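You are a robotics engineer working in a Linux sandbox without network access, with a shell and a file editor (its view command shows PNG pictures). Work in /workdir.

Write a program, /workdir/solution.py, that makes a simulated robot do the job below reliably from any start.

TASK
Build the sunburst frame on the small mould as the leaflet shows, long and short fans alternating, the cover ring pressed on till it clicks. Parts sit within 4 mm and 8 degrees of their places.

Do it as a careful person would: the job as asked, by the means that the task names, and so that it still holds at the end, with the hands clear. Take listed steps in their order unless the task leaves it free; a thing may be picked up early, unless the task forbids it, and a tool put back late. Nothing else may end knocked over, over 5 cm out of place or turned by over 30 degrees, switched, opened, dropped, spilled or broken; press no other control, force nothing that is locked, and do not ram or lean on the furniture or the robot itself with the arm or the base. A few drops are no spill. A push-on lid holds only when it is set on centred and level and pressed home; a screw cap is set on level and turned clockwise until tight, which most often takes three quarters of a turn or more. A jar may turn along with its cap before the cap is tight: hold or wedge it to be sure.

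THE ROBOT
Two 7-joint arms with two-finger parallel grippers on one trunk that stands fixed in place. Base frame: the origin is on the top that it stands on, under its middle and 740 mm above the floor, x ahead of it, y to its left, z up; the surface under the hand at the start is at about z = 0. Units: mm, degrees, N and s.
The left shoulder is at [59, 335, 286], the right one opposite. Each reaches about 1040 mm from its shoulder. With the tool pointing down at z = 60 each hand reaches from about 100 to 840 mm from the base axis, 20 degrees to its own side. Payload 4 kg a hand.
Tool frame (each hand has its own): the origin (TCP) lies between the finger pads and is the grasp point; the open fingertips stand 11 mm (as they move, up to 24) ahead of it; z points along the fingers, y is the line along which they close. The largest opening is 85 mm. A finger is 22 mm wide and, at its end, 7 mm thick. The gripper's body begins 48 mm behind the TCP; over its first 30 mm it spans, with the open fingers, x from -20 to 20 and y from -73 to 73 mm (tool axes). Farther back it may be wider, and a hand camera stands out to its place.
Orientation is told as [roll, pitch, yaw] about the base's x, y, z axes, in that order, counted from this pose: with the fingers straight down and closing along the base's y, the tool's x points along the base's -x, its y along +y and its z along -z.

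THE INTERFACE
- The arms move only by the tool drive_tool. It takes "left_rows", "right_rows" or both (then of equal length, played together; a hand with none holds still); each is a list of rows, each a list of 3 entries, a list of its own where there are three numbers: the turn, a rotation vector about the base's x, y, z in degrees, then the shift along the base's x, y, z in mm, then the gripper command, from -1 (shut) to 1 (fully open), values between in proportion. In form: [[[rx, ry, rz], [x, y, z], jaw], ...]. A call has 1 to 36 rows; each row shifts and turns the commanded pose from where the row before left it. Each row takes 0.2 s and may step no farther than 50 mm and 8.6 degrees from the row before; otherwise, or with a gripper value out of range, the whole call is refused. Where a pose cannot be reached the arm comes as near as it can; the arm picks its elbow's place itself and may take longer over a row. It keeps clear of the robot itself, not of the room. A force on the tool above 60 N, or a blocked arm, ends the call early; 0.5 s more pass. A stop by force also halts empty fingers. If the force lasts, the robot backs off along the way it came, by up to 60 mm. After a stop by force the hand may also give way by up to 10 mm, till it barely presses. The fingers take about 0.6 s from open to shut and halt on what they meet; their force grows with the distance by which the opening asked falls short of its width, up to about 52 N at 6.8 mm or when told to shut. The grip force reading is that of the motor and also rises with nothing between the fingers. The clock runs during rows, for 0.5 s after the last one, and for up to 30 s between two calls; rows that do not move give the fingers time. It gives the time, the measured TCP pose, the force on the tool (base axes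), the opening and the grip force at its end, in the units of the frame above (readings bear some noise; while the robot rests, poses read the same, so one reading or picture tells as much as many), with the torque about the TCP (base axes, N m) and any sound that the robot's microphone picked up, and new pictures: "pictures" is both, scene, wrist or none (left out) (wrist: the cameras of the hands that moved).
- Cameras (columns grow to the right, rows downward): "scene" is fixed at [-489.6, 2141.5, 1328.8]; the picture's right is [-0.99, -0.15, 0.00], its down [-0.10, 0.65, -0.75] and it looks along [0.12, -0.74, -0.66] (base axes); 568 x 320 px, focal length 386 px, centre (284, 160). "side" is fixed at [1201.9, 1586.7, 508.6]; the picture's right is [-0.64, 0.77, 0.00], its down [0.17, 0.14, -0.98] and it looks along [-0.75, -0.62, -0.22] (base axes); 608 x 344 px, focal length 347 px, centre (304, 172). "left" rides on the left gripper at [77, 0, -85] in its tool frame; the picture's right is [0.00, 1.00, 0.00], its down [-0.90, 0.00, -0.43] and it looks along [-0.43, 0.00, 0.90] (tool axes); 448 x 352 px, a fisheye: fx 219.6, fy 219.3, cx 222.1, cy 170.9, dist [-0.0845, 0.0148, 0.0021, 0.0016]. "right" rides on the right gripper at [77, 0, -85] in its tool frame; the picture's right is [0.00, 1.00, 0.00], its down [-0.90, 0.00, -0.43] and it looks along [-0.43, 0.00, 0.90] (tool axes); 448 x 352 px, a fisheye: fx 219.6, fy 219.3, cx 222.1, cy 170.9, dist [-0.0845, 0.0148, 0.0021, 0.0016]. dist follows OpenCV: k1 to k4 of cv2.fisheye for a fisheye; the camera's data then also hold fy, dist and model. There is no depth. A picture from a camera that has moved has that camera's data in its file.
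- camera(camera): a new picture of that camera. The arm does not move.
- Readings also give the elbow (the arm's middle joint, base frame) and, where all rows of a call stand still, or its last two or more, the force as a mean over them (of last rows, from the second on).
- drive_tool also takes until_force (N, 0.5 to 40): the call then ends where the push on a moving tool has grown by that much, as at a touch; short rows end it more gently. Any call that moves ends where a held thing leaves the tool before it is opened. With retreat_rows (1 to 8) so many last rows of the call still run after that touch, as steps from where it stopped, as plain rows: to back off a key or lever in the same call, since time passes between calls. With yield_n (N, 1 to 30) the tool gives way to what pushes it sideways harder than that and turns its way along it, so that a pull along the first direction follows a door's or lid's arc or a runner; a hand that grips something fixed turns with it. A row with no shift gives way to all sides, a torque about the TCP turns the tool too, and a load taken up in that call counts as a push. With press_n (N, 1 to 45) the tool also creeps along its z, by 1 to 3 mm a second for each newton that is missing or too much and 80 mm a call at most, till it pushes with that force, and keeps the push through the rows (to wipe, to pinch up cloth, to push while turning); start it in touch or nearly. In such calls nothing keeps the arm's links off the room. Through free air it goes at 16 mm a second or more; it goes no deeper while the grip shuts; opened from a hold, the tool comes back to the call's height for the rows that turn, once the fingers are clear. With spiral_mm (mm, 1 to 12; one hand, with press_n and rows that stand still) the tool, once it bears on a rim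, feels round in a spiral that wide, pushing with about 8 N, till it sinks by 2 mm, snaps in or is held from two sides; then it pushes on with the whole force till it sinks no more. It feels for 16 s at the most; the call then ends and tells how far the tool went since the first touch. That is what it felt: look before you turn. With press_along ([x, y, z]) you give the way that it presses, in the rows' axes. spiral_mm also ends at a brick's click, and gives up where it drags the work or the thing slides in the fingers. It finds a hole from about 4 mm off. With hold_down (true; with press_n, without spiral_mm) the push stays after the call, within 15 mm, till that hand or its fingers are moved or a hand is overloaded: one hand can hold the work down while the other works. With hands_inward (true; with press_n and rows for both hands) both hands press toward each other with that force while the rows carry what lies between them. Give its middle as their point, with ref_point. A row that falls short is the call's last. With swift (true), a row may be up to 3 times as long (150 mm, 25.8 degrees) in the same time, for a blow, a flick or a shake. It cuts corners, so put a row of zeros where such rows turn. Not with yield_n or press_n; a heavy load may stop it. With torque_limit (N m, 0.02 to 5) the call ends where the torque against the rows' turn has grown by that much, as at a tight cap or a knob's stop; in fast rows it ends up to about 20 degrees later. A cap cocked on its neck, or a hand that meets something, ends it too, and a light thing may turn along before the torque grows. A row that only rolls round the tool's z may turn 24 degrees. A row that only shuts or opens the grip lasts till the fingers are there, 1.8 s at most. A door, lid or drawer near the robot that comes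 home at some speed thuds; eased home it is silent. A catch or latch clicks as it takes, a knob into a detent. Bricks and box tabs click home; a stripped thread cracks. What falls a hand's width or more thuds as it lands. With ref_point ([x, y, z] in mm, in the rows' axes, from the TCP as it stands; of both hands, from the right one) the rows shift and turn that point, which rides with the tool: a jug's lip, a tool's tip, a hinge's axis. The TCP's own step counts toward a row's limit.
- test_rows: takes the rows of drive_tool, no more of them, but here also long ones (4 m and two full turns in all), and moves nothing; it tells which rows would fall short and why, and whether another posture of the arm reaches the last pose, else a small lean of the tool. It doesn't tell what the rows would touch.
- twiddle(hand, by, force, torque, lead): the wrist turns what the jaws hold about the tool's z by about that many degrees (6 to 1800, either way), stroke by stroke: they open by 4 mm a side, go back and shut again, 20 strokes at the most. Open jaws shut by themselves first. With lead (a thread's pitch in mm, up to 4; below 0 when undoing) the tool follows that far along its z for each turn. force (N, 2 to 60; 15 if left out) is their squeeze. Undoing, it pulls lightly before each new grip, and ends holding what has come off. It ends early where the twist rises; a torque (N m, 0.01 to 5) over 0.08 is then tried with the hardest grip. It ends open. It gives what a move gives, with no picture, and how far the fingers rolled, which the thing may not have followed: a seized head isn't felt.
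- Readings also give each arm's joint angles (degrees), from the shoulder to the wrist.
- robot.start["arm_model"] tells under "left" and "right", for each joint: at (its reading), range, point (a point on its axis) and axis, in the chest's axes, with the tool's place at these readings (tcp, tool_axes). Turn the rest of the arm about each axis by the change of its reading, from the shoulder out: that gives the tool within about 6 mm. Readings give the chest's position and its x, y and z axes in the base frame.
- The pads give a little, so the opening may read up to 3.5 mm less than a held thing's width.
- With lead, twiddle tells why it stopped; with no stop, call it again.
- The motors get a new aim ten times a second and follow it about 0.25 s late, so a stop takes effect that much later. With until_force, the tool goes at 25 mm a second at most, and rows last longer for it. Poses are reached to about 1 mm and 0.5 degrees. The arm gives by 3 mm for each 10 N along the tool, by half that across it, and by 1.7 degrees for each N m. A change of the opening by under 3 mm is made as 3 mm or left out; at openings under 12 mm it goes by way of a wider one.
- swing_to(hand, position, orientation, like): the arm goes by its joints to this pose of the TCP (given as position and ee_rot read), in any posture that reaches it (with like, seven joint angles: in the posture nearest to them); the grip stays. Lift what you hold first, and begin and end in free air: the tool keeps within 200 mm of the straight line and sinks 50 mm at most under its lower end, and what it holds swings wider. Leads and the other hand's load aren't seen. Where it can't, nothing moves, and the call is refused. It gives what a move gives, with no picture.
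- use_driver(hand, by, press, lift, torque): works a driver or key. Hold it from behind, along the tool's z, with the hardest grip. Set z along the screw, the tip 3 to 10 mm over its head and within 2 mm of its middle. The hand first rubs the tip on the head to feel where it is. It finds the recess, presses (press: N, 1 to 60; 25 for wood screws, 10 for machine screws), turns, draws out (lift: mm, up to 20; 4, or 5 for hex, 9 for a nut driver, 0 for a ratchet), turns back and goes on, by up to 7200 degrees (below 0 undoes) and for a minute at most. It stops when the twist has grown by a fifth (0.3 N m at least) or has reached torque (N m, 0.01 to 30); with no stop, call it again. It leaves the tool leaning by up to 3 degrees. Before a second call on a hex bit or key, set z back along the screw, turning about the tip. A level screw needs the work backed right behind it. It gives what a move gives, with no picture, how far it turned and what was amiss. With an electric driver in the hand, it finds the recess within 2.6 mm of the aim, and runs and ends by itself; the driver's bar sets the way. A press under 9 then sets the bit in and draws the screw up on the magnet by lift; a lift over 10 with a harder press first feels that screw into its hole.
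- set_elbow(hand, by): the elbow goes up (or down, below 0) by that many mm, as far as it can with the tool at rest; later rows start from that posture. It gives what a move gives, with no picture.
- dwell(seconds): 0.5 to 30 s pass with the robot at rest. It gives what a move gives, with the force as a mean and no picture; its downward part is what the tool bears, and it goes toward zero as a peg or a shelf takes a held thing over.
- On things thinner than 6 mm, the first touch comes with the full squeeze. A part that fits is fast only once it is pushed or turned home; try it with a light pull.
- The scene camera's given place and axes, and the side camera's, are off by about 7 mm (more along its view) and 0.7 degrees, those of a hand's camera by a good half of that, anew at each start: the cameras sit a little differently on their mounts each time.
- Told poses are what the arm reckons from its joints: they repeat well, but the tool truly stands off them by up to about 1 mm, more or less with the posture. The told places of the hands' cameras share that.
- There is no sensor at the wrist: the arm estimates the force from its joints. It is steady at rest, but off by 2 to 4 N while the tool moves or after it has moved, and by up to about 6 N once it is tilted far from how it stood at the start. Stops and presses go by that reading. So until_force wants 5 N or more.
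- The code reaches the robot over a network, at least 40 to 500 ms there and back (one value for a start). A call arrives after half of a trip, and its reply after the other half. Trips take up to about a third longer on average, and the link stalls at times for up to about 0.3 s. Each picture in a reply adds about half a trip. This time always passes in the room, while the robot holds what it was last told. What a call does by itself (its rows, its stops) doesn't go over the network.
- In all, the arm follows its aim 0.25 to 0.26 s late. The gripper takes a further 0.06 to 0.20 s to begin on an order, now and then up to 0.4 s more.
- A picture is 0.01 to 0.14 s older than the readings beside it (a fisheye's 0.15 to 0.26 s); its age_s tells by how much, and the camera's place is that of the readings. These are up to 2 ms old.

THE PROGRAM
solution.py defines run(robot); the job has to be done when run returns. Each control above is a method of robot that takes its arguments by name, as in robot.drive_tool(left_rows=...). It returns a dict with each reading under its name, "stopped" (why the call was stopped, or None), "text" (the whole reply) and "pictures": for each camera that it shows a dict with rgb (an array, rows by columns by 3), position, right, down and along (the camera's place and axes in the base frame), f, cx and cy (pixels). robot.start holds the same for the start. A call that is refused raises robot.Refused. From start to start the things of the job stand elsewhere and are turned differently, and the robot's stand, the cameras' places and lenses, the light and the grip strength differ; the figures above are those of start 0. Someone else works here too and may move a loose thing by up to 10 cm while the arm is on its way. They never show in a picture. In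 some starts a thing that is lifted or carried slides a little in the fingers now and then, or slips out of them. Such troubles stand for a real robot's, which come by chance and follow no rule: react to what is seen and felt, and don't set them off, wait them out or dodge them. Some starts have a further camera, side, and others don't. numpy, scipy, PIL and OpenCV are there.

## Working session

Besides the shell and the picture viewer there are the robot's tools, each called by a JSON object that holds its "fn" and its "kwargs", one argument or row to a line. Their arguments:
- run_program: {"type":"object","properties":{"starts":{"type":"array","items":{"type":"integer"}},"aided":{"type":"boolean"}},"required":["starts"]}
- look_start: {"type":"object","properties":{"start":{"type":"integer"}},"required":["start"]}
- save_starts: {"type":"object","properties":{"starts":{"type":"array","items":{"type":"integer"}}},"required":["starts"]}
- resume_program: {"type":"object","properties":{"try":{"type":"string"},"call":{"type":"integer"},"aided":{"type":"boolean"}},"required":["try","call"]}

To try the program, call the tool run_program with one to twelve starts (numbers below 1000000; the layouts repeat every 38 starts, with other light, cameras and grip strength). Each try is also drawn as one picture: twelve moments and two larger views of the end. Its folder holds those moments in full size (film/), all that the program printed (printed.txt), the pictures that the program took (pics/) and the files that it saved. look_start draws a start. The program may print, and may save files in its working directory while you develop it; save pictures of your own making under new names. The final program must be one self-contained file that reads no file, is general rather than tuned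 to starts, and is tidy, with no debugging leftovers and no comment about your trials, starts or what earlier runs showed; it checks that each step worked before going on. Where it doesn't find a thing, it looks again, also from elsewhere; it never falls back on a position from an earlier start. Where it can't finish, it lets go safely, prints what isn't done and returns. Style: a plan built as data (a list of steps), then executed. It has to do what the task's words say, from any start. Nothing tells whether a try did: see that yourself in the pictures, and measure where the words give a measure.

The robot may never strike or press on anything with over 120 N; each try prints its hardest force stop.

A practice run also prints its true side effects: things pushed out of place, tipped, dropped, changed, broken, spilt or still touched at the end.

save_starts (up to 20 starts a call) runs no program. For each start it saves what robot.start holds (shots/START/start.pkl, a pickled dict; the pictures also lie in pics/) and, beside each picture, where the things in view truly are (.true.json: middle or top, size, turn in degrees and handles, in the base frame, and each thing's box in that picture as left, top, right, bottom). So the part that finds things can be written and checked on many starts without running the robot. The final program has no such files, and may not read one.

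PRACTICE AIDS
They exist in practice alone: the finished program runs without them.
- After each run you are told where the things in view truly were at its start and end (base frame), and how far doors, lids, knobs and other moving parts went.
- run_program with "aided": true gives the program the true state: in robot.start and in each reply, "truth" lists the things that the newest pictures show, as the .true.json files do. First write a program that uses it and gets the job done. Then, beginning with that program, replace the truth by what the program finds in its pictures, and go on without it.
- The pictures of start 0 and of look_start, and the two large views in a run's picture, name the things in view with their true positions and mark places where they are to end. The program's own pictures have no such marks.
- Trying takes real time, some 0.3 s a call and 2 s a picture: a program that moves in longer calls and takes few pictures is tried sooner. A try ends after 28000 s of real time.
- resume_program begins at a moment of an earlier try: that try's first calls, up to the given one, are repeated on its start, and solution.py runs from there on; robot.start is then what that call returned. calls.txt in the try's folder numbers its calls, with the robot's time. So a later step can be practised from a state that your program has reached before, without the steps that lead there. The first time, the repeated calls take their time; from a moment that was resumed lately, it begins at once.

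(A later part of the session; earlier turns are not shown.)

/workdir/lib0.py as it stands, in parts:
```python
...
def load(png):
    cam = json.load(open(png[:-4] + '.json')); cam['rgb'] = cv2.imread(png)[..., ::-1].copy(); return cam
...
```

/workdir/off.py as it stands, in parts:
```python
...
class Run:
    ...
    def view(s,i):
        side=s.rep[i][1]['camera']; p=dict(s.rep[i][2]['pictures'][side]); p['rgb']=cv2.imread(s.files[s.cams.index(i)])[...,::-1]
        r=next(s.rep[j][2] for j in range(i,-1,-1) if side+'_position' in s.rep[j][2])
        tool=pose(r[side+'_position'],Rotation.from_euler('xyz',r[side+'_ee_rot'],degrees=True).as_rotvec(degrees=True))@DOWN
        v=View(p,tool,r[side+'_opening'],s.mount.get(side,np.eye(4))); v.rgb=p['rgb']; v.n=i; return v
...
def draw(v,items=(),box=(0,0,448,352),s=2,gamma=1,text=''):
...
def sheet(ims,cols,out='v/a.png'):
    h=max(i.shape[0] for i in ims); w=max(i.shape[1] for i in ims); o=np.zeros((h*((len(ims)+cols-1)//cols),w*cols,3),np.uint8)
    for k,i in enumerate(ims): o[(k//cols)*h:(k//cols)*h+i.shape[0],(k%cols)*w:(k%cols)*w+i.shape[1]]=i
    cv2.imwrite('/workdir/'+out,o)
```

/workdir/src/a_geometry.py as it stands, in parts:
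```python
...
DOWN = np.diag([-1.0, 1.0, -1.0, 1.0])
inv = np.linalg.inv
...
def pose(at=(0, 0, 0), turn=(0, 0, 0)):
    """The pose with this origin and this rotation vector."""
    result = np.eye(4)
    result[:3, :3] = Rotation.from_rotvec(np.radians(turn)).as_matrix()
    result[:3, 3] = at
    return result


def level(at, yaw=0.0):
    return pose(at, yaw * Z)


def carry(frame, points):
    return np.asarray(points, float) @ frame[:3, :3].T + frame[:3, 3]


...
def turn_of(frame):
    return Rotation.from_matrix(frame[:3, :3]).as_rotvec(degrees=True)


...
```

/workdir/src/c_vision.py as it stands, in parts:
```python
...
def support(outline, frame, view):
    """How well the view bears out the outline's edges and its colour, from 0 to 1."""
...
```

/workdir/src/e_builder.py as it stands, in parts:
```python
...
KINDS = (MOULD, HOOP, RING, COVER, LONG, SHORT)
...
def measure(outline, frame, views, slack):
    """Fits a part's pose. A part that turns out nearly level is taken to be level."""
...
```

```bash
cd /workdir && cat > t7.py <<'E'
from off import *
import pickle
out=[]
for st in (66,42,45,10,13,38,2,3,5,6,26,31):
    r=Run(12,st); held=None; cam=None
    for l in r.log:
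        m=re.match(r'put ([a-z ]+) (\d+) \[(\S+) (\S+) (\S+) y(\S+) t(\S+)\]',l)
        if m: k=next(k for k in KINDS if k.name==m[1]); want=True; slot=int(m[2]); continue
        m=re.match(r'   measure find ([a-z ]+) \[(\S+) (\S+) (\S+) y(\S+) t(\S+)\]',l)
        if m: frame=level([float(m[i]) for i in (2,3,4)],float(m[5])); tilt=float(m[6]); gripped=None
        m=re.match(r'  #(\d+) t\d+ ([lr]) n2 ',l)
        if m and 'frame' in dir() and gripped is None and r.rep[int(m[1])][1][('left' if m[2]=='l' else 'right')+'_rows'][0][2]==-1:
            side='left' if m[2]=='l' else 'right'; q=r.rep[int(m[1])][2]
            gripped=pose(q[side+'_position'],Rotation.from_euler('xyz',q[side+'_ee_rot'],degrees=True).as_rotvec(degrees=True))@DOWN
        m=re.match(r'  #(\d+) camera',l)
        if m: cam=int(m[1])
        m=re.match(r'   measure in_hand .* d \[(.*?)\] \[(.*?)\]',l)
        if m and want:
            want=False
            if tilt<.1: out.append((st,cam,k.name,slot,inv(gripped)@frame,np.array((m[1]+' '+m[2]).split(),float)))
pickle.dump(out,open('held.pkl','wb')); print(len(out))
R={}; ims=[]
for st,cam,name,slot,held,d in out:
    r=R.setdefault(st,Run(12,st)) if st not in R else R[st]; k=next(k for k in KINDS if k.name==name); v=r.view(cam); o=k.in_hand or k.outline
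    f=v.tool@held; g=measure(o,f,[v],(2,.1,1,0,2,.1) if k.is_fan else (2,2,1,2,2,2)); e=inv(f)@g
    dd=np.r_[carry(e,o.middle)-o.middle,turn_of(e)]; s=support(o,g,v)
    if abs(dd[:3]).max()>1.6 or abs(dd[3:]).max()>1 or s<.6: print(st,cam,name,slot,dd.round(1),round(s,2),'run',d)
    if abs(d).max()>3.5 and len(ims)<20: ims.append(draw(v,[(o,f)],box=(144,90,304,300),s=2,gamma=.7,text=f'{st} {s:.2f} {d[0]} {d[4]}'))
sheet(ims[:12],4)
E
python3 t7.py
```

```text
175
66 94 long fan 2 [ 1.7 -0.   0.3  0.2 -0.1 -0. ] 0.77 run [ 1.7 -0.   0.3  0.2 -0.1 -0. ]
66 314 short fan 3 [ 1.9  0.   0.2 -0.2  0.1 -0. ] 0.74 run [-7.4  0.   0.  -0.  -7.4 -0. ]
66 377 short fan 7 [-1.4 -0.  -0.1  0.1 -0.3 -0. ] 0.43 run [-0.5 -0.   0.6  0.  -4.5 -0. ]
66 428 short fan 13 [ 1.8 -0.  -0.6 -0.1  0.1  0. ] 0.91 run [ 1.7 -0.  -0.5 -0.1  0.1  0. ]
42 155 long fan 4 [ 1.7  0.   0.6  0.1 -0.2 -0. ] 0.67 run [ 1.6  0.   0.6  0.1 -0.2 -0. ]
42 223 long fan 12 [ 1.1 -0.   0.1 -0.2  0.  -0. ] 0.3 run [-9.9  0.   1.5 -0.  -6.4  0. ]
42 346 short fan 1 [-0.3  0.1  0.4 -0.1  0.3 -0. ] 0.44 run [ 7.   0.  -0.3  0.   6.3 -0. ]
42 409 short fan 1 [2.1 0.  0.5 0.2 0.2 0. ] 0.83 run [2.1 0.  0.5 0.2 0.2 0. ]
45 76 slotted ring 0 [ 0.2  0.3 -2.   2.8  2.3 -0.2] 0.52 run [ 1.  -2.6 -1.2 -4.1  2.8  1. ]
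45 150 long fan 6 [ 1.2 -0.1  0.4 -0.2 -0.2  0. ] 0.6 run [-9.7 -0.   1.8 -0.  -6.8  0. ]
45 545 short fan 7 [ 0.6 -0.   0.4  0.  -0.   0. ] 0.46 run [-6.1 -0.  -0.1  0.  -0.  -0. ]
10 77 long fan 0 [ 0.3 -0.   0.2  0.1 -0.1  0. ] 0.58 run [-0.7 -0.  -2.4  0.   6.5  0. ]
13 59 slotted ring 0 [-0.2  1.6  0.5  0.  -0.  -0.2] 0.85 run [-0.2  1.6  0.5  0.  -0.  -0.2]
13 318 short fan 5 [ 2.4 -0.   0.2 -0.   0.  -0. ] 0.39 run [-8.6 -0.  -0.2 -0.   0.   0. ]
13 509 short fan 13 [-0.9  0.1  0.4 -0.2 -0.   0. ] 0.58 run [-0.9  0.1  0.5 -0.2 -0.   0. ]
38 162 long fan 8 [ 1.8 -0.1 -0.1  0.  -0.3 -0. ] 0.85 run [ 1.8 -0.1 -0.1  0.  -0.3 -0. ]
38 220 long fan 10 [ 0.9 -0.1 -0.2  0.1 -0.   0. ] 0.49 run [ 7.1 -0.1  1.1 -0.  -5.3  0. ]
38 241 long fan 12 [ 1.3 -0.   0.6 -0.2  0.3 -0. ] 0.54 run [ 1.3 -0.   0.6 -0.2  0.3 -0.1]
38 258 long fan 14 [ 1.  -0.1 -0.2 -0.1 -0.2  0. ] 0.4 run [ 1.2 -0.   2.2  0.  -5.4 -0. ]
38 310 short fan 5 [ 1.8 -0.  -0.2  0.1  0.2 -0. ] 0.89 run [ 1.8 -0.  -0.2  0.1  0.2 -0. ]
2 201 long fan 4 [-0.5  0.   0.3 -0.1 -0.1 -0. ] 0.35 run [-0.5  0.   0.3 -0.1 -0.1 -0. ]
2 270 long fan 4 [ 0.3 -0.   0.1 -0.2 -0.2 -0. ] 0.34 run [-0.9  0.  -2.4 -0.   7.3 -0. ]
2 299 long fan 4 [ 0.4 -0.  -0.6 -0.1 -0.2 -0. ] 0.46 run [ 0.4 -0.  -0.6 -0.1 -0.2 -0. ]
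2 328 long fan 0 [-1.1 -0.  -0.3  0.2 -0.1 -0. ] 0.42 run [-1.1 -0.  -0.3  0.2 -0.1 -0. ]
2 375 long fan 0 [ 1.9 -0.   0.7  0.  -0.1 -0. ] 0.4 run [ 2.  -0.   0.6  0.  -0.1 -0. ]
2 410 long fan 4 [ 0.4  0.   0.1 -0.1  0.3  0. ] 0.42 run [ 0.4  0.   0.1 -0.1  0.3  0. ]
3 42 hoop 0 [-0.7 -2.2  0.6 -0.1 -0.3 -0. ] 0.73 run [-0.7 -2.2  0.6 -0.1 -0.3 -0. ]
3 146 long fan 8 [ 3.2 -0.1 -0.1 -0.1  0.1 -0. ] 0.81 run [ 3.2 -0.1 -0.1 -0.1  0.1 -0. ]
5 77 long fan 0 [-0.4 -0.   0.4 -0.  -0.1  0. ] 0.27 run [-0.4 -0.   0.4 -0.  -0.1  0. ]
5 94 long fan 2 [-1.7  0.  -0.2 -0.2  0.1  0. ] 0.22 run [-1.9  0.   0.1 -0.2  0.1  0. ]
5 127 long fan 2 [ 0.2  0.   0.7  0.1  0.  -0. ] 0.28 run [-9.7 -0.   0.5  0.  -5.5 -0. ]
5 188 long fan 4 [-0.1  0.  -0.4  0.   2.4  0. ] 0.52 run [-0.1  0.  -0.4 -0.   2.4  0. ]
5 231 long fan 4 [ 0.   0.  -0.4 -0.   2.4 -0. ] 0.52 run [-5.2  0.  -2.4  0.  10.  -0. ]
5 260 long fan 2 [-1.  -0.  -0.1 -0.1  0.3 -0. ] 0.14 run [-1.  -0.  -0.1 -0.1  0.3 -0. ]
5 277 long fan 4 [ 0.3  0.   0.2  0.  -0.1 -0. ] 0.3 run [ 6.6  0.   2.3  0.  -4.9 -0. ]
5 320 long fan 4 [ 1.3  0.   0.2 -0.2 -0.1 -0. ] 0.31 run [-5.7 -0.  -2.7 -0.   9.8 -0. ]
5 369 long fan 2 [-1.2  0.   0.  -0.  -0.1  0. ] 0.3 run [-0.4  0.   1.3 -0.  -7.1  0. ]
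5 482 long fan 4 [-0.  -0.  -0.  -0.2 -0.3  0. ] 0.27 run [ 7.3 -0.   2.6 -0.  -6.   0. ]
6 110 long fan 0 [ 0.1 -0.   0.3  0.  -0.  -0. ] 0.53 run [ 0.2 -0.  -2.6  0.   8.4 -0. ]
6 271 long fan 0 [ 2.1 -0.   0.2  0.1 -0.3 -0. ] 0.37 run [ 2.2 -0.   0.2  0.1 -0.3 -0. ]
26 42 hoop 0 [-0.8 -2.3  0.8 -0.   0.3 -0. ] 0.71 run [-0.8 -2.3  0.8 -0.   0.3 -0. ]
26 143 long fan 6 [ 1.7 -0.   0.6  0.1  0.   0. ] 0.68 run [ 1.7 -0.1  0.6  0.1  0.   0. ]
26 315 short fan 7 [-0.7  0.   0.6 -0.3  0.2 -0. ] 0.25 run [-4.7  0.  -1.2  0.   7.5 -0. ]
26 388 short fan 11 [ 0.4 -0.   0.2 -0.   0.  -0. ] 0.46 run [-8.2 -0.   0.3 -0.   0.  -0. ]
```

View /workdir/v/a.png

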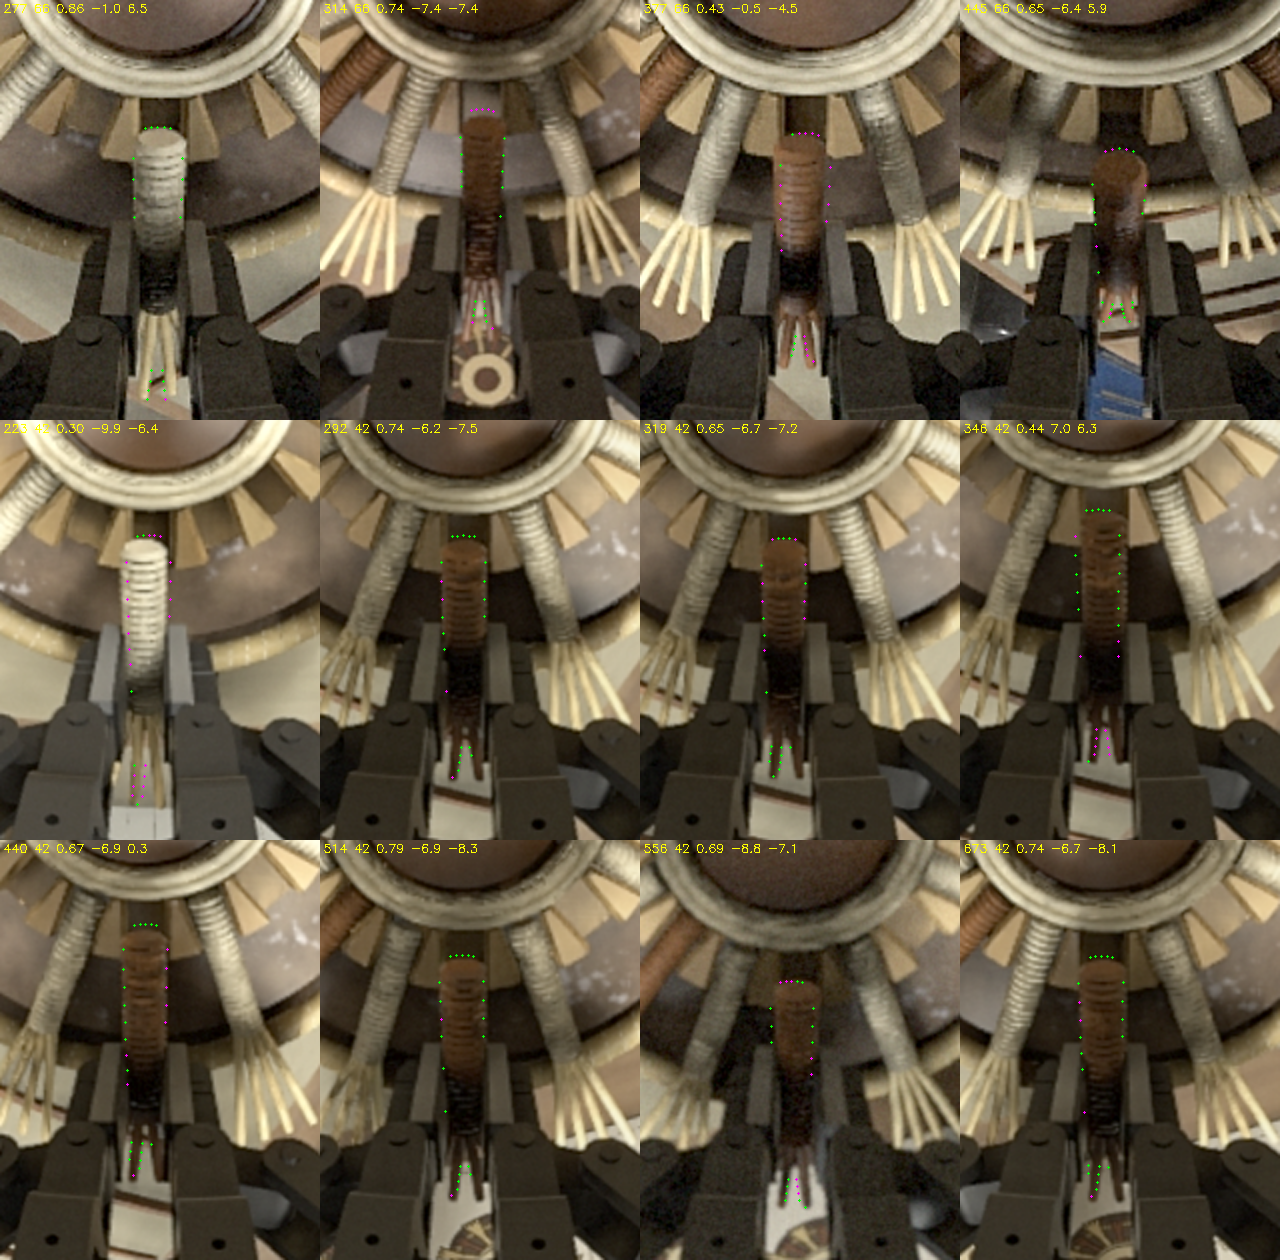

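```bash
cd /workdir && f(){ sed -n "$2p" runs/012_start$1/log.txt | sed 's/stopped in row/row/; s/(.* hand): the force on.*/TOUCH/' | cut -c1-170; echo; }; f 45 46,92; f 42 46,53; f 42 68,72; f 42 85,99;  f 38 74,84; f 38 97,100; grep -h "^mount" runs/012_start{66,42,45,10,13,38,2,3,5,6,26,31}/log.txt
```

```text
   measure far hoop [526.9 -342.6 10.2 y-0.0 t0.0] d [-3.1 -5.9  2.7] [ 0.  0. -0.] sup 0.98
  #35 t89 r n10 [570.1, -445.4, 70.3] [0.0, -0.2, -157.5] Fz 0.6 op 40.6  
  #36 camera {'camera': 'right'}
   measure find hoop [526.9 -342.5 10.0 y-0.0 t0.0] d [-0.   0.  -0.2] [ 0.  0. -0.] sup 0.98 0.80
take hoop [526.9 -342.5 10.0 y-0.0 t0.0] [42.3 -102.1 25.5 y22.5 t0.0]
  #37 t91 r n2 [569.6, -444.4, 68.5] [0.0, -0.2, -157.4] Fz -0.3 op 40.6  
  #38 t94 r n9 until_force=8 [569.4, -444.6, 35.4] [0.0, -0.2, -157.4] Fz 1.3 op 40.6  
  #39 t95 r n2 [569.2, -444.5, 35.0] [0.0, -0.2, -157.4] Fz 0.6 op 12.1  
  #40 t97 r n4 [569.6, -444.8, 47.4] [0.1, -0.1, -157.4] Fz -0.2 op 12.1  
put hoop 0 [0.2 -110.4 25.0 y22.6 t0.2]
  #41 t99 r n16 [570.0, -437.3, 129.9] [0.1, -0.1, -157.5] Fz 1.2 op 0.0 row 4 (right hand): the held thing left the tool; the commanded pose is now the meas 
  ** setback row 4 (right hand): the held thing left the tool; the commanded pose is now the measured one
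  !! put Setback('row 4 (right hand): the held thing left the tool; the commanded pose is now the measured one')
  #42 t100 r n2 [570.0, -437.2, 129.8] [0.0, -0.2, -157.5] Fz 1.2 op 24.2  
  #43 t102 r n4 [569.9, -437.2, 150.1] [0.0, -0.1, -157.5] Fz -1.3 op 24.2  
comb hoop 0 [ 527.57236266 -335.12834332  124.60003884]
  #44 t105 r n10 [552.6, -284.8, 275.2] [0.1, -0.1, 180.0] Fz -1.5 op 85.0  
  #45 camera {'camera': 'right'}
  #46 t108 r n6 [552.7, -385.4, 275.1] [0.1, -0.1, 180.0] Fz 0.0 op 85.0  
  #47 camera {'camera': 'right'}
  #48 t110 r n6 [477.4, -335.7, 275.5] [0.1, 0.0, 180.0] Fz -0.8 op 85.0  
  #49 camera {'camera': 'right'}
   measure sits hoop [553.8 -19.2 52.7 y0.1 t3.7] d [-1.4  1.6 -1.3] [3.2 1.9 0. ] sup 0.35 0.35 0.18
  !! not seated hoop 0
note_strays hoop [ 527.57236266 -335.12834332  124.60003884]
   detect hoop 0.98[528.8 -346.8 10.6 y-0.0 t0.0]
find hoop 0
  #50 t115 r n7 [482.5, -328.1, 200.2] [0.0, 0.1, 157.5] Fz 0.2 op 23.8  
  #51 camera {'camera': 'right'}
   detect hoop 0.98[528.9 -346.7 10.6 y0.0 t0.0]
   measure far hoop [528.9 -346.7 10.6 y-0.0 t0.0] d [0.1 0.1 0. ] [0. 0. 0.] sup 0.98
  #52 t119 r n10 [487.1, -448.3, 71.1] [0.0, 0.1, 157.5] Fz 0.2 op 23.8  
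  #53 camera {'camera': 'right'}
   measure find hoop [529.0 -346.9 10.2 y0.0 t0.0] d [ 0.1 -0.2 -0.4] [0. 0. 0.] sup 0.98 0.85
take hoop [529.0 -346.9 10.2 y0.0 t0.0] [-42.3 -102.1 25.5 y-22.5 t0.0]
  #54 t121 r n2 [486.4, -448.8, 68.9] [0.0, 0.1, 157.5] Fz -0.3 op 23.8  
  #55 t123 r n9 until_force=8 [486.7, -448.9, 36.2] [0.0, 0.1, 157.5] Fz 1.7 op 23.8  
  #56 t125 r n2 [486.6, -448.8, 36.2] [0.0, 0.1, 157.5] Fz 1.2 op 12.1  
  #57 t127 r n4 [486.9, -448.3, 48.3] [0.1, 0.1, 157.5] Fz -0.7 op 12.1  
put hoop 0 [0.2 -110.4 26.0 y-22.5 t0.1]
  #58 t131 r n16 [512.7, -122.8, 109.9] [-0.2, 0.1, 157.5] Fz 0.0 op 12.1  
  #59 camera {'camera': 'right'}
   measure in_hand hoop [554.1 -22.2 84.7 y0.0 t0.0] d [-1.  -1.3  0.5] [-0.2  0.1  0. ] sup 0.64
  #60 t133 r n2 [514.2, -121.9, 106.8] [-0.1, 0.1, 157.5] Fz 0.2 op 12.1  
  #61 t136 r n13 until_force=6 [514.4, -121.8, 80.9] [-0.2, 0.1, 157.5] Fz 1.3 op 12.1 row 13 TOUCH
  #62 t138 r n2 [514.4, -121.8, 80.9] [-0.2, 0.1, 157.5] Fz 1.1 op 23.8  
  #63 t140 r n4 [513.8, -122.1, 100.8] [-0.2, 0.1, 157.5] Fz -0.4 op 23.8  

   measure far hoop [526.9 -342.3 10.2 y0.0 t0.0] d [-0.4 -4.4  1.7] [0. 0. 0.] sup 0.98
  #35 t78 r n10 [569.1, -444.2, 69.9] [-0.1, 0.0, -157.3] Fz -0.7 op 39.9  
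  #36 camera {'camera': 'right'}
   measure find hoop [527.2 -342.2 10.3 y0.0 t0.0] d [0.3 0.1 0.1] [0. 0. 0.] sup 0.98 0.80
take hoop [527.2 -342.2 10.3 y0.0 t0.0] [42.3 -102.1 25.5 y22.5 t0.0]
  #37 t79 r n2 [570.1, -444.2, 69.0] [-0.1, 0.1, -157.3] Fz 0.3 op 39.9  
  #38 t81 r n9 until_force=8 [569.4, -444.6, 35.4] [-0.1, 0.0, -157.8] Fz -0.1 op 39.9  
  #39 t83 r n2 [569.5, -444.6, 35.4] [-0.1, 0.0, -157.8] Fz 0.3 op 12.0  

  !! put Setback('the hoop did not go into its place')
lay_down hoop [569.5 -444.3 35.8 y22.5 t0.0]
  #50 t102 r n16 [568.0, -444.5, 65.1] [0.2, 0.2, -157.7] Fz 0.7 op 12.0  
  #51 t106 r n14 until_force=6 [569.0, -444.2, 35.5] [0.1, 0.9, -157.6] Fz 5.2 op 12.0  
  #52 t107 r n2 [568.6, -444.1, 35.4] [0.1, 0.9, -157.6] Fz 0.5 op 23.5  

find hoop 0
  #60 t120 r n7 [480.0, -323.3, 200.5] [0.3, -0.1, 157.5] Fz 0.7 op 23.5  
  #61 camera {'camera': 'right'}
   detect hoop 0.98[527.0 -342.3 11.0 y0.0 t0.0]
   measure far hoop [526.9 -342.3 11.0 y-0.0 t0.0] d [ 0.2 -0.2  0.5] [ 0.  0. -0.] sup 0.98
  #62 t123 r n10 [484.2, -444.1, 71.1] [0.1, 0.0, 157.5] Fz -0.1 op 23.5  
  #63 camera {'camera': 'right'}
   measure find hoop [527.2 -342.4 10.9 y-0.0 t0.0] d [ 0.3 -0.1 -0.2] [0. 0. 0.] sup 0.98 0.86
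take hoop [527.2 -342.4 10.9 y-0.0 t0.0] [-42.3 -102.1 25.5 y-22.5 t0.0]
  #64 t124 r n2 [484.7, -444.3, 70.2] [0.1, 0.0, 157.5] Fz -0.1 op 23.5  
  #65 t127 r n9 until_force=8 [484.9, -444.5, 36.3] [0.1, 0.0, 157.5] Fz 0.4 op 23.5  
  #66 t128 r n2 [485.0, -444.5, 36.1] [0.1, 0.0, 157.5] Fz 0.4 op 12.0  
  #67 t129 r n4 [485.2, -444.0, 48.5] [0.1, 0.0, 157.5] Fz 0.3 op 0.0 row 4 (right hand): the held thing left the tool; the commanded pose is now the meas 
  ** setback row 4 (right hand): the held thing left the tool; the commanded pose is now the measured one
  !! take Setback('row 4 (right hand): the held thing left the tool; the commanded pose is now the measured one')

  #52 t108 r n6 [447.1, -436.3, 76.1] [0.0, 0.2, -158.1] Fz -0.8 op 48.1  
  #53 camera {'camera': 'right'}
   measure find slotted ring [429.0 -392.1 9.3 y-0.4 t0.0] d [ 0.2 -0.2 -1.2] [0. 0. 0.] sup 0.94 0.97
take slotted ring [429.0 -392.1 9.3 y-0.4 t0.0] [18.6 -44.8 30.5 y22.5 t0.0]
  #54 t110 r n2 [447.8, -437.0, 73.0] [0.0, 0.2, -157.6] Fz -0.2 op 48.1  
  #55 t112 r n9 until_force=8 [447.6, -436.8, 39.2] [0.0, 0.1, -157.6] Fz -0.2 op 48.1  
  #56 t114 r n2 [447.8, -436.6, 39.3] [-0.1, 0.1, -157.8] Fz 0.3 op 28.4  
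  #57 t115 r n4 [447.5, -437.1, 51.0] [0.0, 0.1, -157.8] Fz 0.4 op 28.4  
put slotted ring 0 [-0.7 -48.3 30.1 y22.6 t0.1]
  #58 t117 r n16 [454.1, -356.4, 130.6] [0.2, 0.0, -157.9] Fz 0.3 op 0.0 row 6 (right hand): the held thing left the tool; the commanded pose is now the meas {'heard': 't
  ** setback row 6 (right hand): the held thing left the tool; the commanded pose is now the measured one

note_strays slotted ring [ 435.92263665 -311.39266838  120.51544461]
   detect slotted ring 0.94[431.1 -357.2 9.8 y21.9 t0.0]
find slotted ring 0
  #67 t135 r n7 [385.4, -376.3, 144.6] [0.0, 0.0, -158.2] Fz 0.7 op 47.5  

mount left [-1.04 -2.5  11.27] [-0.507  0.175 -0.448] [477.3 24.5 57.0 y0.0 t0.0] 0.96 0.97 0.86 0.86 0.91 0.83
mount right [-2.12  3.67 -5.43] [-0.078  0.293 -0.341] [476.5 23.9 57.0 y0.0 t0.0] 0.84 0.91 0.86 0.86 0.94 0.91
mount left [ 3.57  1.18 -2.2 ] [-0.421  0.087 -0.369] [554.8 -20.3 57.0 y0.0 t0.0] 0.94 0.95 0.86 0.93 0.95 0.82
mount right [-1.6   0.87 -4.08] [-0.185  0.672 -0.315] [554.8 -20.7 57.0 y0.0 t0.0] 0.83 0.92 0.88 0.89 0.95 0.96
mount left [ 3.77  2.4  -1.32] [-0.293  0.201  0.025] [554.5 -20.1 57.0 y0.0 t0.0] 0.95 0.95 0.87 0.92 0.93 0.83
mount right [-0.98  1.77  5.52] [-0.358 -0.041  0.053] [555.1 -20.8 57.0 y0.0 t0.0] 0.86 0.91 0.92 0.89 0.98 0.96
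mount left [-1.6   1.89 -3.  ] [ 0.288  0.369 -0.412] [505.0 -20.3 57.0 y0.0 t0.0] 0.95 0.93 0.85 0.90 0.89 0.83
mount right [-2.3   2.16  2.84] [-0.509  0.26   0.238] [505.2 -20.8 57.0 y0.0 t0.0] 0.81 0.89 0.89 0.89 0.95 0.97
mount left [ 2.61 -3.01  6.97] [-0.092  0.165  0.149] [554.8 -19.3 57.0 y0.0 t0.0] 0.96 0.97 0.80 0.86 0.96 0.82
mount right [ 0.74 -0.62 -2.65] [-0.784 -0.154 -0.233] [554.9 -18.9 57.0 y0.0 t0.0] 0.87 0.92 0.90 0.88 0.98 0.97
mount left [-3.04 -0.23 -3.81] [-0.368  0.384  0.068] [455.3 -70.2 57.0 y0.0 t0.0] 0.90 0.93 0.83 0.82 0.90 0.82
mount right [-3.55 -1.29 -0.74] [-0.469  0.282 -0.092] [454.8 -69.7 57.0 y0.0 t0.0] 0.80 0.84 0.79 0.82 0.89 0.95
mount left [-5.32  0.    0.86] [-0.544  0.648  0.064] [553.9 -18.9 57.0 y0.0 t0.0] 0.86 0.88 0.86 0.85 0.89 0.88
mount right [ 0.58  0.36 -6.63] [ 0.056  0.406 -0.067] [555.2 -20.2 57.0 y0.0 t0.0] 0.83 0.89 0.83 0.84 0.95 0.98
mount left [-1.02  2.14 -5.8 ] [-0.31  -0.008  0.032] [554.2 29.6 57.0 y0.0 t0.0] 0.92 0.98 0.81 0.82 0.86 0.82
mount right [-0.35 -2.85  3.33] [-0.203  0.229 -0.009] [555.0 30.5 57.0 y0.0 t0.0] 0.87 0.93 0.69 0.81 0.94 0.95
mount left [-7.1  -7.14  5.18] [-0.705  1.162  0.034] [555.4 -20.7 57.0 y0.0 t0.0] 0.85 0.84 0.85 0.85 0.85 0.86
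mount right [1.85 0.19 8.26] [-0.213 -0.154  0.181] [554.9 -20.4 57.0 y0.0 t0.0] 0.80 0.86 0.80 0.82 0.91 0.97
mount left [-8.13 -5.21  2.62] [-0.584  0.329  0.039] [564.8 -21.8 57.0 y0.0 t0.0] 0.90 0.90 0.90 0.92 0.89 0.92
mount right [-2.67  3.92  3.13] [-0.309  0.01   0.285] [554.8 -21.0 57.0 y0.0 t0.0] 0.81 0.89 0.85 0.87 0.94 0.97
mount left [ 2.92  0.26 -4.03] [-0.363 -0.073 -0.137] [554.5 -19.5 57.0 y0.0 t0.0] 0.92 0.97 0.80 0.83 0.85 0.84
mount right [-1.22  0.5   9.44] [-0.144 -0.051 -0.223] [553.6 -20.1 57.0 y0.0 t0.0] 0.85 0.94 0.88 0.88 0.97 0.94
mount left [-0.88 -0.76 -4.29] [-0.047  0.373  0.233] [504.4 -20.2 57.0 y0.0 t0.0] 0.90 0.93 0.79 0.87 0.86 0.86
mount right [ 3.4  -4.92  2.53] [-0.224  0.42   0.113] [503.6 -20.1 57.0 y0.0 t0.0] 0.79 0.91 0.89 0.86 0.97 0.96
```

```bash
cd /workdir && f(){ sed -n "$2p" runs/012_start$1/log.txt | grep -v "camera {" | sed 's/stopped in row/row/; s/(.* hand): the force on.*/TOUCH/' | cut -c1-150; echo; }; f 6 1,28; f 5 15,28; f 2 15,28; f 3 15,28; python3 - <<'E'
from off import *
for st in (6,5,2,3):
    r=Run(12,st); print(st,r.rep[0][2]['left_joint angles'],r.rep[0][2]['left_position'])
    for i in range(1,22):
        q=r.rep[i]
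        if q[0]=='drive_tool' and 'left_rows' in q[1]: print('  ',i,q[2]['left_joint angles'],q[2]['text'].split('\n')[0][:200] if 'short' in q[2]['text'] else '')
E
```

```text
survey mould (560, 0, 0)
  #1 t6 r n25 [362.4, -485.6, 309.9] [0.0, 0.1, -180.0] Fz -0.4 op 85.1  
  #2 t10 l n25 [542.9, 92.4, 345.2] [-0.1, 0.0, 139.4] Fz 0.5 op 85.1  
  #4 t12 l n9 [542.7, 91.0, 345.6] [-0.1, 0.0, 139.6] Fz 2.4 op 85.1  
  #6 t13 l n8 [543.2, 90.1, 346.2] [0.4, 0.5, 140.8] Fz 1.6 op 85.1  
   detect mould 0.90[561.5 -26.0 61.0 y0.0 t0.0]
   detect hoop 0.96[532.6 -350.1 12.4 y0.0 t0.0]
   detect slotted ring
   detect cover ring 0.42[480.4 224.2 4.5 y0.0 t0.0]
   detect long fan 0.94[479.7 152.7 21.7 y89.7 t0.0] 0.88[564.1 152.7 22.5 y90.0 t0.0] 0.96[690.5 153.6 21.9 y90.4 t0.0] 0.95[648.2 153.3 21.9 y90.1 t
   detect short fan 0.73[606.1 288.7 22.9 y89.9 t0.0] 0.73[564.3 288.3 22.6 y89.8 t0.0] 0.66[647.9 288.6 22.4 y90.1 t0.0] 0.70[480.4 287.3 22.5 y89.5 
  #8 t19 l n24 [545.0, 90.1, 346.7] [0.4, 0.6, 138.8] Fz 2.5 op 85.1  
  #10 t20 l n13 [544.0, 88.2, 347.2] [0.4, 1.0, 137.0] Fz 1.4 op 85.1  
  #12 t21 l n12 [543.9, 87.0, 347.0] [0.4, 1.0, 137.0] Fz 1.6 op 85.1  
  #14 t22 l n9 [545.3, 87.0, 347.2] [0.4, 1.1, 137.0] Fz 1.8 op 85.1  
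  #16 t23 l n15 [542.1, 82.9, 347.3] [0.4, 1.6, 141.0] Fz 2.1 op 85.1  
  #18 t24 l n25 [541.6, 80.1, 345.9] [0.5, 1.9, 146.8] Fz 2.1 op 85.1  
mount left [-8.13 -5.21  2.62] [-0.584  0.329  0.039] [564.8 -21.8 57.0 y0.0 t0.0] 0.90 0.90 0.90 0.92 0.89 0.92
  #20 t28 l n14 [362.7, 475.8, 310.0] [0.2, -0.2, 179.6] Fz 0.8 op 85.1  

  #8 t20 l n26 [555.0, 104.7, 365.1] [0.7, 0.8, 146.2] Fz 0.1 op 85.2  
  #10 t22 l n15 [555.1, 103.3, 365.7] [0.7, 0.8, 144.4] Fz -0.6 op 85.2  
  #12 t24 l n13 [553.7, 101.9, 366.1] [0.7, 1.3, 144.4] Fz -1.3 op 85.2  
  #14 t25 l n9 [555.0, 101.0, 366.1] [0.7, 1.2, 144.4] Fz -0.5 op 85.2  
  #16 t26 l n14 [550.3, 96.1, 365.4] [0.7, 1.2, 148.5] Fz 0.1 op 85.2  
  #18 t28 l n25 [551.3, 94.8, 366.5] [1.3, 1.9, 151.9] Fz -0.7 op 85.2  
mount left [-7.1  -7.14  5.18] [-0.705  1.162  0.034] [555.4 -20.7 57.0 y0.0 t0.0] 0.85 0.84 0.85 0.85 0.85 0.86
  #20 t32 l n15 [365.5, 478.8, 309.6] [0.0, -0.2, 179.9] Fz -0.7 op 85.2  

  #8 t22 l n26 [564.2, 88.3, 313.1] [0.4, 0.3, 153.6] Fz 0.2 op 85.1  
  #10 t23 l n15 [563.6, 86.4, 313.3] [0.6, 0.8, 149.7] Fz 0.9 op 85.1  
  #12 t25 l n12 [561.7, 84.2, 312.9] [0.7, 0.8, 149.8] Fz 0.7 op 85.1  
  #14 t27 l n8 [561.7, 84.3, 313.0] [0.7, 0.8, 149.8] Fz 0.7 op 85.1  
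  #16 t28 l n12 [561.2, 82.9, 314.0] [0.9, 1.2, 151.3] Fz 0.7 op 85.1  
  #18 t30 l n24 [560.0, 79.7, 313.1] [0.9, 1.1, 155.4] Fz -0.1 op 85.1  
mount left [-5.32  0.    0.86] [-0.544  0.648  0.064] [553.9 -18.9 57.0 y0.0 t0.0] 0.86 0.88 0.86 0.85 0.89 0.88
  #20 t35 l n15 [364.3, 477.4, 309.8] [0.0, 0.3, 179.8] Fz 1.5 op 85.1  

  #8 t28 l n28 [606.1, 40.2, 106.1] [-0.1, 0.0, 13.4] Fz 1.3 op 85.2  
  #10 t32 l n13 [511.6, 58.3, 221.2] [-0.2, -0.2, 78.1] Fz -0.4 op 85.2  
  #12 t37 l n14 [505.9, 23.7, 105.7] [0.0, -0.1, 148.1] Fz 0.7 op 85.2  
  #14 t39 l n7 [582.5, 71.0, 160.6] [0.1, -0.1, 148.1] Fz 0.9 op 85.2  
  #16 t44 l n14 [497.8, 21.8, 240.9] [0.2, -0.2, -141.9] Fz 1.2 op 85.2  
  #18 t48 l n14 [567.2, -19.4, 106.1] [0.1, 0.1, -76.8] Fz 1.3 op 85.2  
mount left [-1.02  2.14 -5.8 ] [-0.31  -0.008  0.032] [554.2 29.6 57.0 y0.0 t0.0] 0.92 0.98 0.81 0.82 0.86 0.82
  #20 t54 l n22 [362.4, 485.4, 309.7] [-0.1, 0.1, -179.9] Fz 1.6 op 85.2  

6 [131.8, -34.3, 77.1, 95.4, 33.5, 92.6, 124.4] [396.0, 233.9, 345.5]
   2 [175.4, -52.6, 90.1, 57.1, 57.4, 109.2, -17.5] time: 10.4
   4 [175.6, -51.8, 91.8, 57.0, 56.1, 108.4, -17.2] time: 11.5
   6 [175.2, -52.7, 89.6, 57.1, 57.3, 108.9, -19.1] time: 12.6
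   8 [175.4, -53.5, 88.1, 56.8, 58.7, 109.7, -17.4] time: 19.0
   10 [175.2, -52.5, 89.6, 57.2, 57.2, 108.5, -15.3] time: 20.1
   12 [175.3, -51.5, 92.0, 57.2, 55.4, 107.2, -14.6] time: 21.2
   14 [175.4, -52.5, 90.0, 56.9, 57.2, 108.3, -15.1] time: 22.3
   16 [175.3, -51.9, 90.5, 57.9, 56.4, 107.2, -19.8] time: 23.4
   18 [175.2, -50.3, 93.7, 58.6, 53.7, 104.9, -24.8] time: 24.5
   20 [95.3, -48.1, 66.9, 102.5, 43.5, 98.1, -29.8] 
5 [111.2, -30.3, 80.1, 91.8, 29.9, 93.3, 149.4] [412.2, 354.3, 364.6]
   2 [175.3, -51.9, 89.9, 52.3, 58.1, 111.9, -21.3] time: 10.8
   4 [175.3, -51.8, 90.1, 52.3, 58.0, 111.8, -21.7] time: 12.3
   6 [175.6, -51.8, 90.3, 52.1, 58.0, 111.8, -22.3] time: 13.8
   8 [175.1, -52.0, 89.6, 52.4, 58.0, 111.4, -20.4] time: 20.5
   10 [175.5, -52.1, 89.4, 52.1, 58.2, 111.6, -18.7] time: 22.1
   12 [175.0, -51.9, 89.1, 52.9, 58.1, 111.0, -19.2] time: 23.5
   14 [175.3, -51.3, 90.8, 52.5, 57.0, 110.5, -18.6] time: 25.0
   16 [175.6, -48.9, 96.2, 53.3, 52.3, 107.7, -21.7] time: 26.4
   18 [175.2, -47.5, 99.0, 53.8, 49.4, 105.6, -24.0] time: 27.9
   20 [94.3, -46.0, 69.3, 102.0, 42.5, 96.2, -27.3] 
2 [121.8, -43.1, 76.6, 97.5, 41.8, 93.5, 133.3] [429.4, 333.5, 311.6]
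   2 [175.4, -56.4, 90.1, 57.7, 60.5, 107.1, -31.8] time: 11.2
   4 [175.6, -56.3, 90.5, 57.4, 60.4, 107.0, -32.1] time: 12.9
   6 [175.3, -56.2, 90.3, 58.0, 60.1, 106.4, -33.4] time: 14.6
   8 [175.6, -56.9, 88.8, 57.5, 61.5, 107.4, -31.7] time: 21.6
   10 [175.4, -57.1, 88.1, 58.0, 61.8, 107.2, -28.3] time: 23.3
   12 [175.4, -54.8, 93.0, 58.4, 57.6, 104.4, -27.1] time: 25.0
   14 [175.4, -54.8, 93.0, 58.4, 57.6, 104.4, -27.1] time: 26.8
   16 [175.2, -53.0, 96.3, 58.8, 54.6, 102.3, -27.6] time: 28.5
   18 [175.6, -52.8, 97.1, 58.8, 54.1, 101.8, -31.8] time: 30.2
   20 [96.6, -50.6, 64.8, 102.6, 45.4, 100.3, -32.5] 
3 [27.8, 13.5, 48.4, 96.5, -10.4, 74.7, -157.3] [436.6, 399.4, 300.3]
   2 [29.2, 41.8, 3.4, 44.4, -2.4, 93.8, -26.9] 
   4 [36.7, 48.0, 3.4, 32.5, -2.7, 99.5, -34.9] 
   6 [37.5, 35.2, 3.0, 56.6, -1.8, 88.1, -35.1] 
   8 [16.2, 55.0, -26.9, 61.5, 23.4, 68.3, 125.0] 
   10 [22.7, 34.3, -14.5, 76.2, 8.9, 70.5, 64.1] 
   12 [34.9, 42.5, 1.1, 82.6, -0.9, 55.1, -1.7] 
   14 [26.8, 44.0, 1.1, 68.1, -0.9, 68.0, 6.3] 
   16 [45.0, 33.9, 18.2, 72.9, -10.6, 74.7, -65.1] 
   18 [47.5, 53.5, 29.1, 63.7, -24.7, 68.4, -122.8] 
   20 [-33.2, 5.2, -6.5, 100.6, 0.7, 74.0, 26.6] 
```

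```bash
cd /workdir && python3 - <<'E'
from off import *
for s in range(38):
    st=pickle.load(open(f'shots/{s}/start.pkl','rb'))
    if abs(st['left_joint angles'][0])>45 or abs(st['right_joint angles'][0])>45 or s<2: print(s,np.round(st['left_joint angles']).astype(int),np.round(st['left_position']).astype(int),np.round(st['right_joint angles']).astype(int),np.round(st['right_position']).astype(int))
P=np.array([[pickle.load(open(f'shots/{s}/start.pkl','rb'))[h+'_position'] for h in('left','right')] for s in range(38)]); print(P.min(0),P.max(0))
print({k:np.round(v,2).tolist() for k,v in st['arm_model']['left'].items()}); print(np.round(st['arm_model']['right']['range']).tolist(),np.round(st['arm_model']['right']['axis'],2).tolist())
for stn in (66,42,45,10,13,38,2,3,5,6,26,31):
    r=Run(12,stn); o=''
    for h in('left','right'):
        J=np.array([q[2][h+'_joint angles'] for q in r.rep[22:] if q[0]=='drive_tool' and h+'_rows' in q[1]]); o+=f' {h[0]} '+' '.join(f'{a:.0f}:{b:.0f}' for a,b in zip(J.min(0)[[0,1,2,4,5,6]],J.max(0)[[0,1,2,4,5,6]]))
    sh=[i for i,q in enumerate(r.rep) if q[0]=='drive_tool' and ('short' in q[2]['text'] or 'as near' in q[2]['text'])]
    print(stn,o,'short',sh[:12])
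r=Run(12,6); print(r.rep[2][2]['text'][-700:])
E
```

```text
0 [-12  11 -37  90   6  81 154] [407 212 343] [ 10  24 -30  86  12  73 138] [ 449 -101  272]
1 [  19   27   49   86  -21   76 -148] [511 429 271] [ 36  17  -9  90   3  73 135] [373 -45 288]
2 [122 -43  77  98  42  94 133] [429 334 312] [ 22  11 -19  86   4  84 139] [364 -96 358]
5 [111 -30  80  92  30  93 149] [412 354 365] [ 38  16  -6  81   2  83 136] [374 -43 343]
6 [132 -34  77  95  34  93 124] [396 234 346] [ 26  26 -13  79   6  76 140] [457 -52 278]
8 [-50  30 -82  92  30  84 146] [441 318 312] [ 24  24 -16  65   6  92 141] [455 -64 377]
9 [-53  24 -79  85  24  90 154] [434 327 366] [ 14  24 -27  84  11  74 139] [451 -89 277]
11 [121 -39  65 101  35  97 122] [365 280 347] [  9  22 -32  80  12  81 140] [ 447 -107  319]
12 [  18    9   41   89   -6   84 -156] [416 435 359] [ 47  20   2  72  -1  88 135] [376  -2 361]
17 [112 -35  62 100  31  97 129] [349 299 368] [ 11  23 -30  81  12  79 139] [449 -97 303]
18 [105 -30  64 103  27  91 136] [346 304 352] [ 39  13  -2  78   0  88 140] [371 -64 378]
20 [ -71   25  -22   83    9   74 -132] [319 716 276] [ 43  15   1  79   0  85 138] [374 -45 357]
21 [130 -33  77  94  32  94 126] [394 237 357] [ 34  15 -10  82   2  83 136] [372 -54 347]
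22 [-54  31 -83  96  31  81 147] [432 331 298] [ 20  22 -18  74   7  85 142] [452 -81 337]
25 [-110    9  -51   98    7   77 -122] [200 640 321] [ 41  20  -6  86   2  74 133] [376 -13 286]
27 [132 -38  79 104  37  85 120] [394 238 289] [ 33  14 -10  80   2  86 137] [372 -58 361]
32 [122 -40  63 100  36  99 121] [363 283 352] [ 42  14   0  79   0  86 138] [373 -51 362]
33 [-50  32 -88  85  33  93 143] [444 314 354] [ 34  15 -10  84   2  82 137] [371 -57 339]
37 [-50  33 -90  82  33  97 144] [441 316 376] [ 40  18  -5  85   1  77 135] [375 -32 305]
[[ 200.3  192.4  268.7]
 [ 363.6 -113.2  271.4]] [[541.8 715.5 378. ]
 [457.1  -1.9 377.8]]Traceback (most recent call last):
  File "<stdin>", line 6, in <module>
    return _wrapfunc(a, 'round', decimals=decimals, out=out)
    return _wrapit(obj, method, *args, **kwds)
    result = getattr(arr, method)(*args, **kwds)
numpy._core._exceptions._UFuncOutputCastingError: Cannot cast ufunc 'multiply' output from dtype('float64') to dtype('bool') with casting rule 'same_kind'
```

```bash
cd /workdir && python3 - <<'E'
from off import *
st=pickle.load(open(f'shots/2/start.pkl','rb'))
for h in('left','right'): print({k:v for k,v in st['arm_model'][h].items() if k in('at','range','axis','point')})
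for stn in (66,42,45,10,13,38,2,3,5,6,26,31):
    r=Run(12,stn); o=''
    for h in('left','right'):
        J=np.array([q[2][h+'_joint angles'] for q in r.rep[22:] if q[0]=='drive_tool' and h+'_rows' in q[1]]); o+=f' {h[0]} '+' '.join(f'{a:.0f}:{b:.0f}' for a,b in zip(J.min(0)[[0,1,2,4,5,6]],J.max(0)[[0,1,2,4,5,6]]))
    sh=[i for i,q in enumerate(r.rep) if q[0]=='drive_tool' and ('short' in q[2]['text'] or 'as near' in q[2]['text'])]
    print(stn,o,'short',sh[:12])
r=Run(12,6); print(r.rep[2][2]['text'][-500:])
r=Run(12,3); print([ (h,r.rep[i][2][h+'_joint angles']) for i,h in((1,'right'),(20,'left'))])
E
```

```text
{'at': [121.76, -43.09, 76.59, 97.47, 41.76, 93.5, 133.31], 'range': [[-175.0, 175.0], [-126.0, 126.0], [-175.0, 175.0], [2.0, 145.0], [-175.0, 175.0], [-117.0, 117.0], [-175.0, 175.0]], 'point': [[60.0, 330.0, -128.3], [64.6, 327.2, 0.0], [145.6, 446.0, 153.7], [217.6, 565.1, 311.6], [356.8, 410.8, 328.7], [429.2, 333.8, 335.3], [429.2, 333.5, 167.9]], 'axis': [[0.0, 0.0, -1.0], [0.8503, -0.5263, 0.0], [0.3595, 0.5809, 0.7303], [0.5711, 0.482, -0.6645], [0.685, -0.7259, 0.0621], [0.7273, 0.6863, 0.0003], [0.001, -0.0005, -1.0]]}
{'at': [21.79, 10.68, -19.32, 85.85, 3.53, 84.06, 138.87], 'range': [[-175.0, 175.0], [-126.0, 126.0], [-175.0, 175.0], [2.0, 145.0], [-175.0, 175.0], [-117.0, 117.0], [-175.0, 175.0]], 'point': [[60.0, -330.0, -128.3], [62.0, -335.0, 0.0], [100.6, -326.4, 206.8], [132.6, -307.1, 413.9], [284.5, -165.9, 392.7], [363.7, -96.4, 381.8], [363.6, -96.2, 214.3]], 'axis': [[0.0, 0.0, 1.0], [-0.3712, 0.9285, 0.0], [-0.1721, -0.0688, -0.9827], [-0.6523, 0.7555, 0.0613], [-0.7487, -0.6548, 0.1034], [-0.6583, 0.7528, 0.0001], [0.0, -0.0001, 1.0]]}
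66  l -48:64 4:61 -74:50 -46:57 16:88 -170:156 r -32:69 5:69 -42:33 -14:33 35:83 -132:123 short []
42  l -40:60 4:77 -57:47 -40:52 34:99 -169:142 r -9:53 5:59 -24:34 -15:21 34:77 -105:127 short []
45  l -30:64 4:71 -60:31 -28:56 6:93 -168:160 r -50:63 5:79 -53:26 -20:44 34:94 -148:127 short [648]
10  l -82:62 -2:62 -49:44 -39:24 12:91 -158:163 r -11:84 5:67 -29:38 -15:24 34:75 -174:123 short []
13  l -25:68 4:68 -41:66 -56:38 29:92 -163:166 r -11:74 5:76 -29:33 -8:46 40:76 -63:125 short []
38  l -33:67 3:70 -51:41 -43:46 18:91 -166:152 r -15:69 5:52 -20:62 -36:16 30:75 -118:138 short []
2  l 144:176 -86:-47 81:121 37:86 55:102 -149:61 r -12:39 5:56 -32:25 -7:28 40:77 -64:123 short [2, 4, 6, 8, 10, 12, 14, 16, 18, 113, 115, 126]
3  l -30:57 5:66 -35:39 -34:31 27:85 -154:162 r -19:49 5:62 -32:29 -25:28 39:90 -131:133 short []
5  l 129:176 -85:-37 73:126 30:85 48:104 -145:56 r -10:41 5:55 -27:29 -10:23 40:76 -62:125 short [2, 4, 6, 8, 10, 12, 14, 16, 18, 93, 95, 106]
6  l 126:176 -82:-49 77:104 50:80 77:101 -74:57 r -13:39 5:57 -32:23 -7:28 33:100 -64:124 short [2, 4, 6, 8, 10, 12, 14, 16, 18, 111, 122, 126]
26  l -44:73 -6:69 -28:76 -52:26 0:104 -160:170 r -31:176 -74:79 -44:119 -42:72 39:111 -172:140 short [490, 500, 608, 610, 612, 614, 622, 624, 626, 636, 638, 640]
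31  l -39:86 -5:66 -43:64 -56:35 22:96 -154:158 r -28:66 5:70 -37:31 -22:29 34:79 -142:124 short []
at the shoulder); short by 12.0 mm and 8.0 degrees)
right_position: [362.4, -485.7, 309.8]
right_ee_rot: [0.0, 0.1, -180.0]
right_ft_force: [-0.2, 1.9, -0.3]
right_ft_torque: [-0.51, 0.22, -0.04]
right_opening: 85.1
right_grasp_force: 0.1
right_joint angles: [-4.6, 4.8, 25.1, 101.4, -2.1, 74.2, 30.3]
right_elbow: [97.1, -339.0, 705.0]
left joints allow a turn about the tool's z of: [190.0, -160.0]
chest position: [-0.1, -0.0, 285.7]
chest axes: [[1.0, 0.0, 0.0], [0.0, 1.0, 0.0], [0.0, 0.0, 1.0]]
[('right', [-11.7, 4.6, 17.2, 101.4, -1.3, 74.1, 29.1]), ('left', [-33.2, 5.2, -6.5, 100.6, 0.7, 74.0, 26.6])]
```

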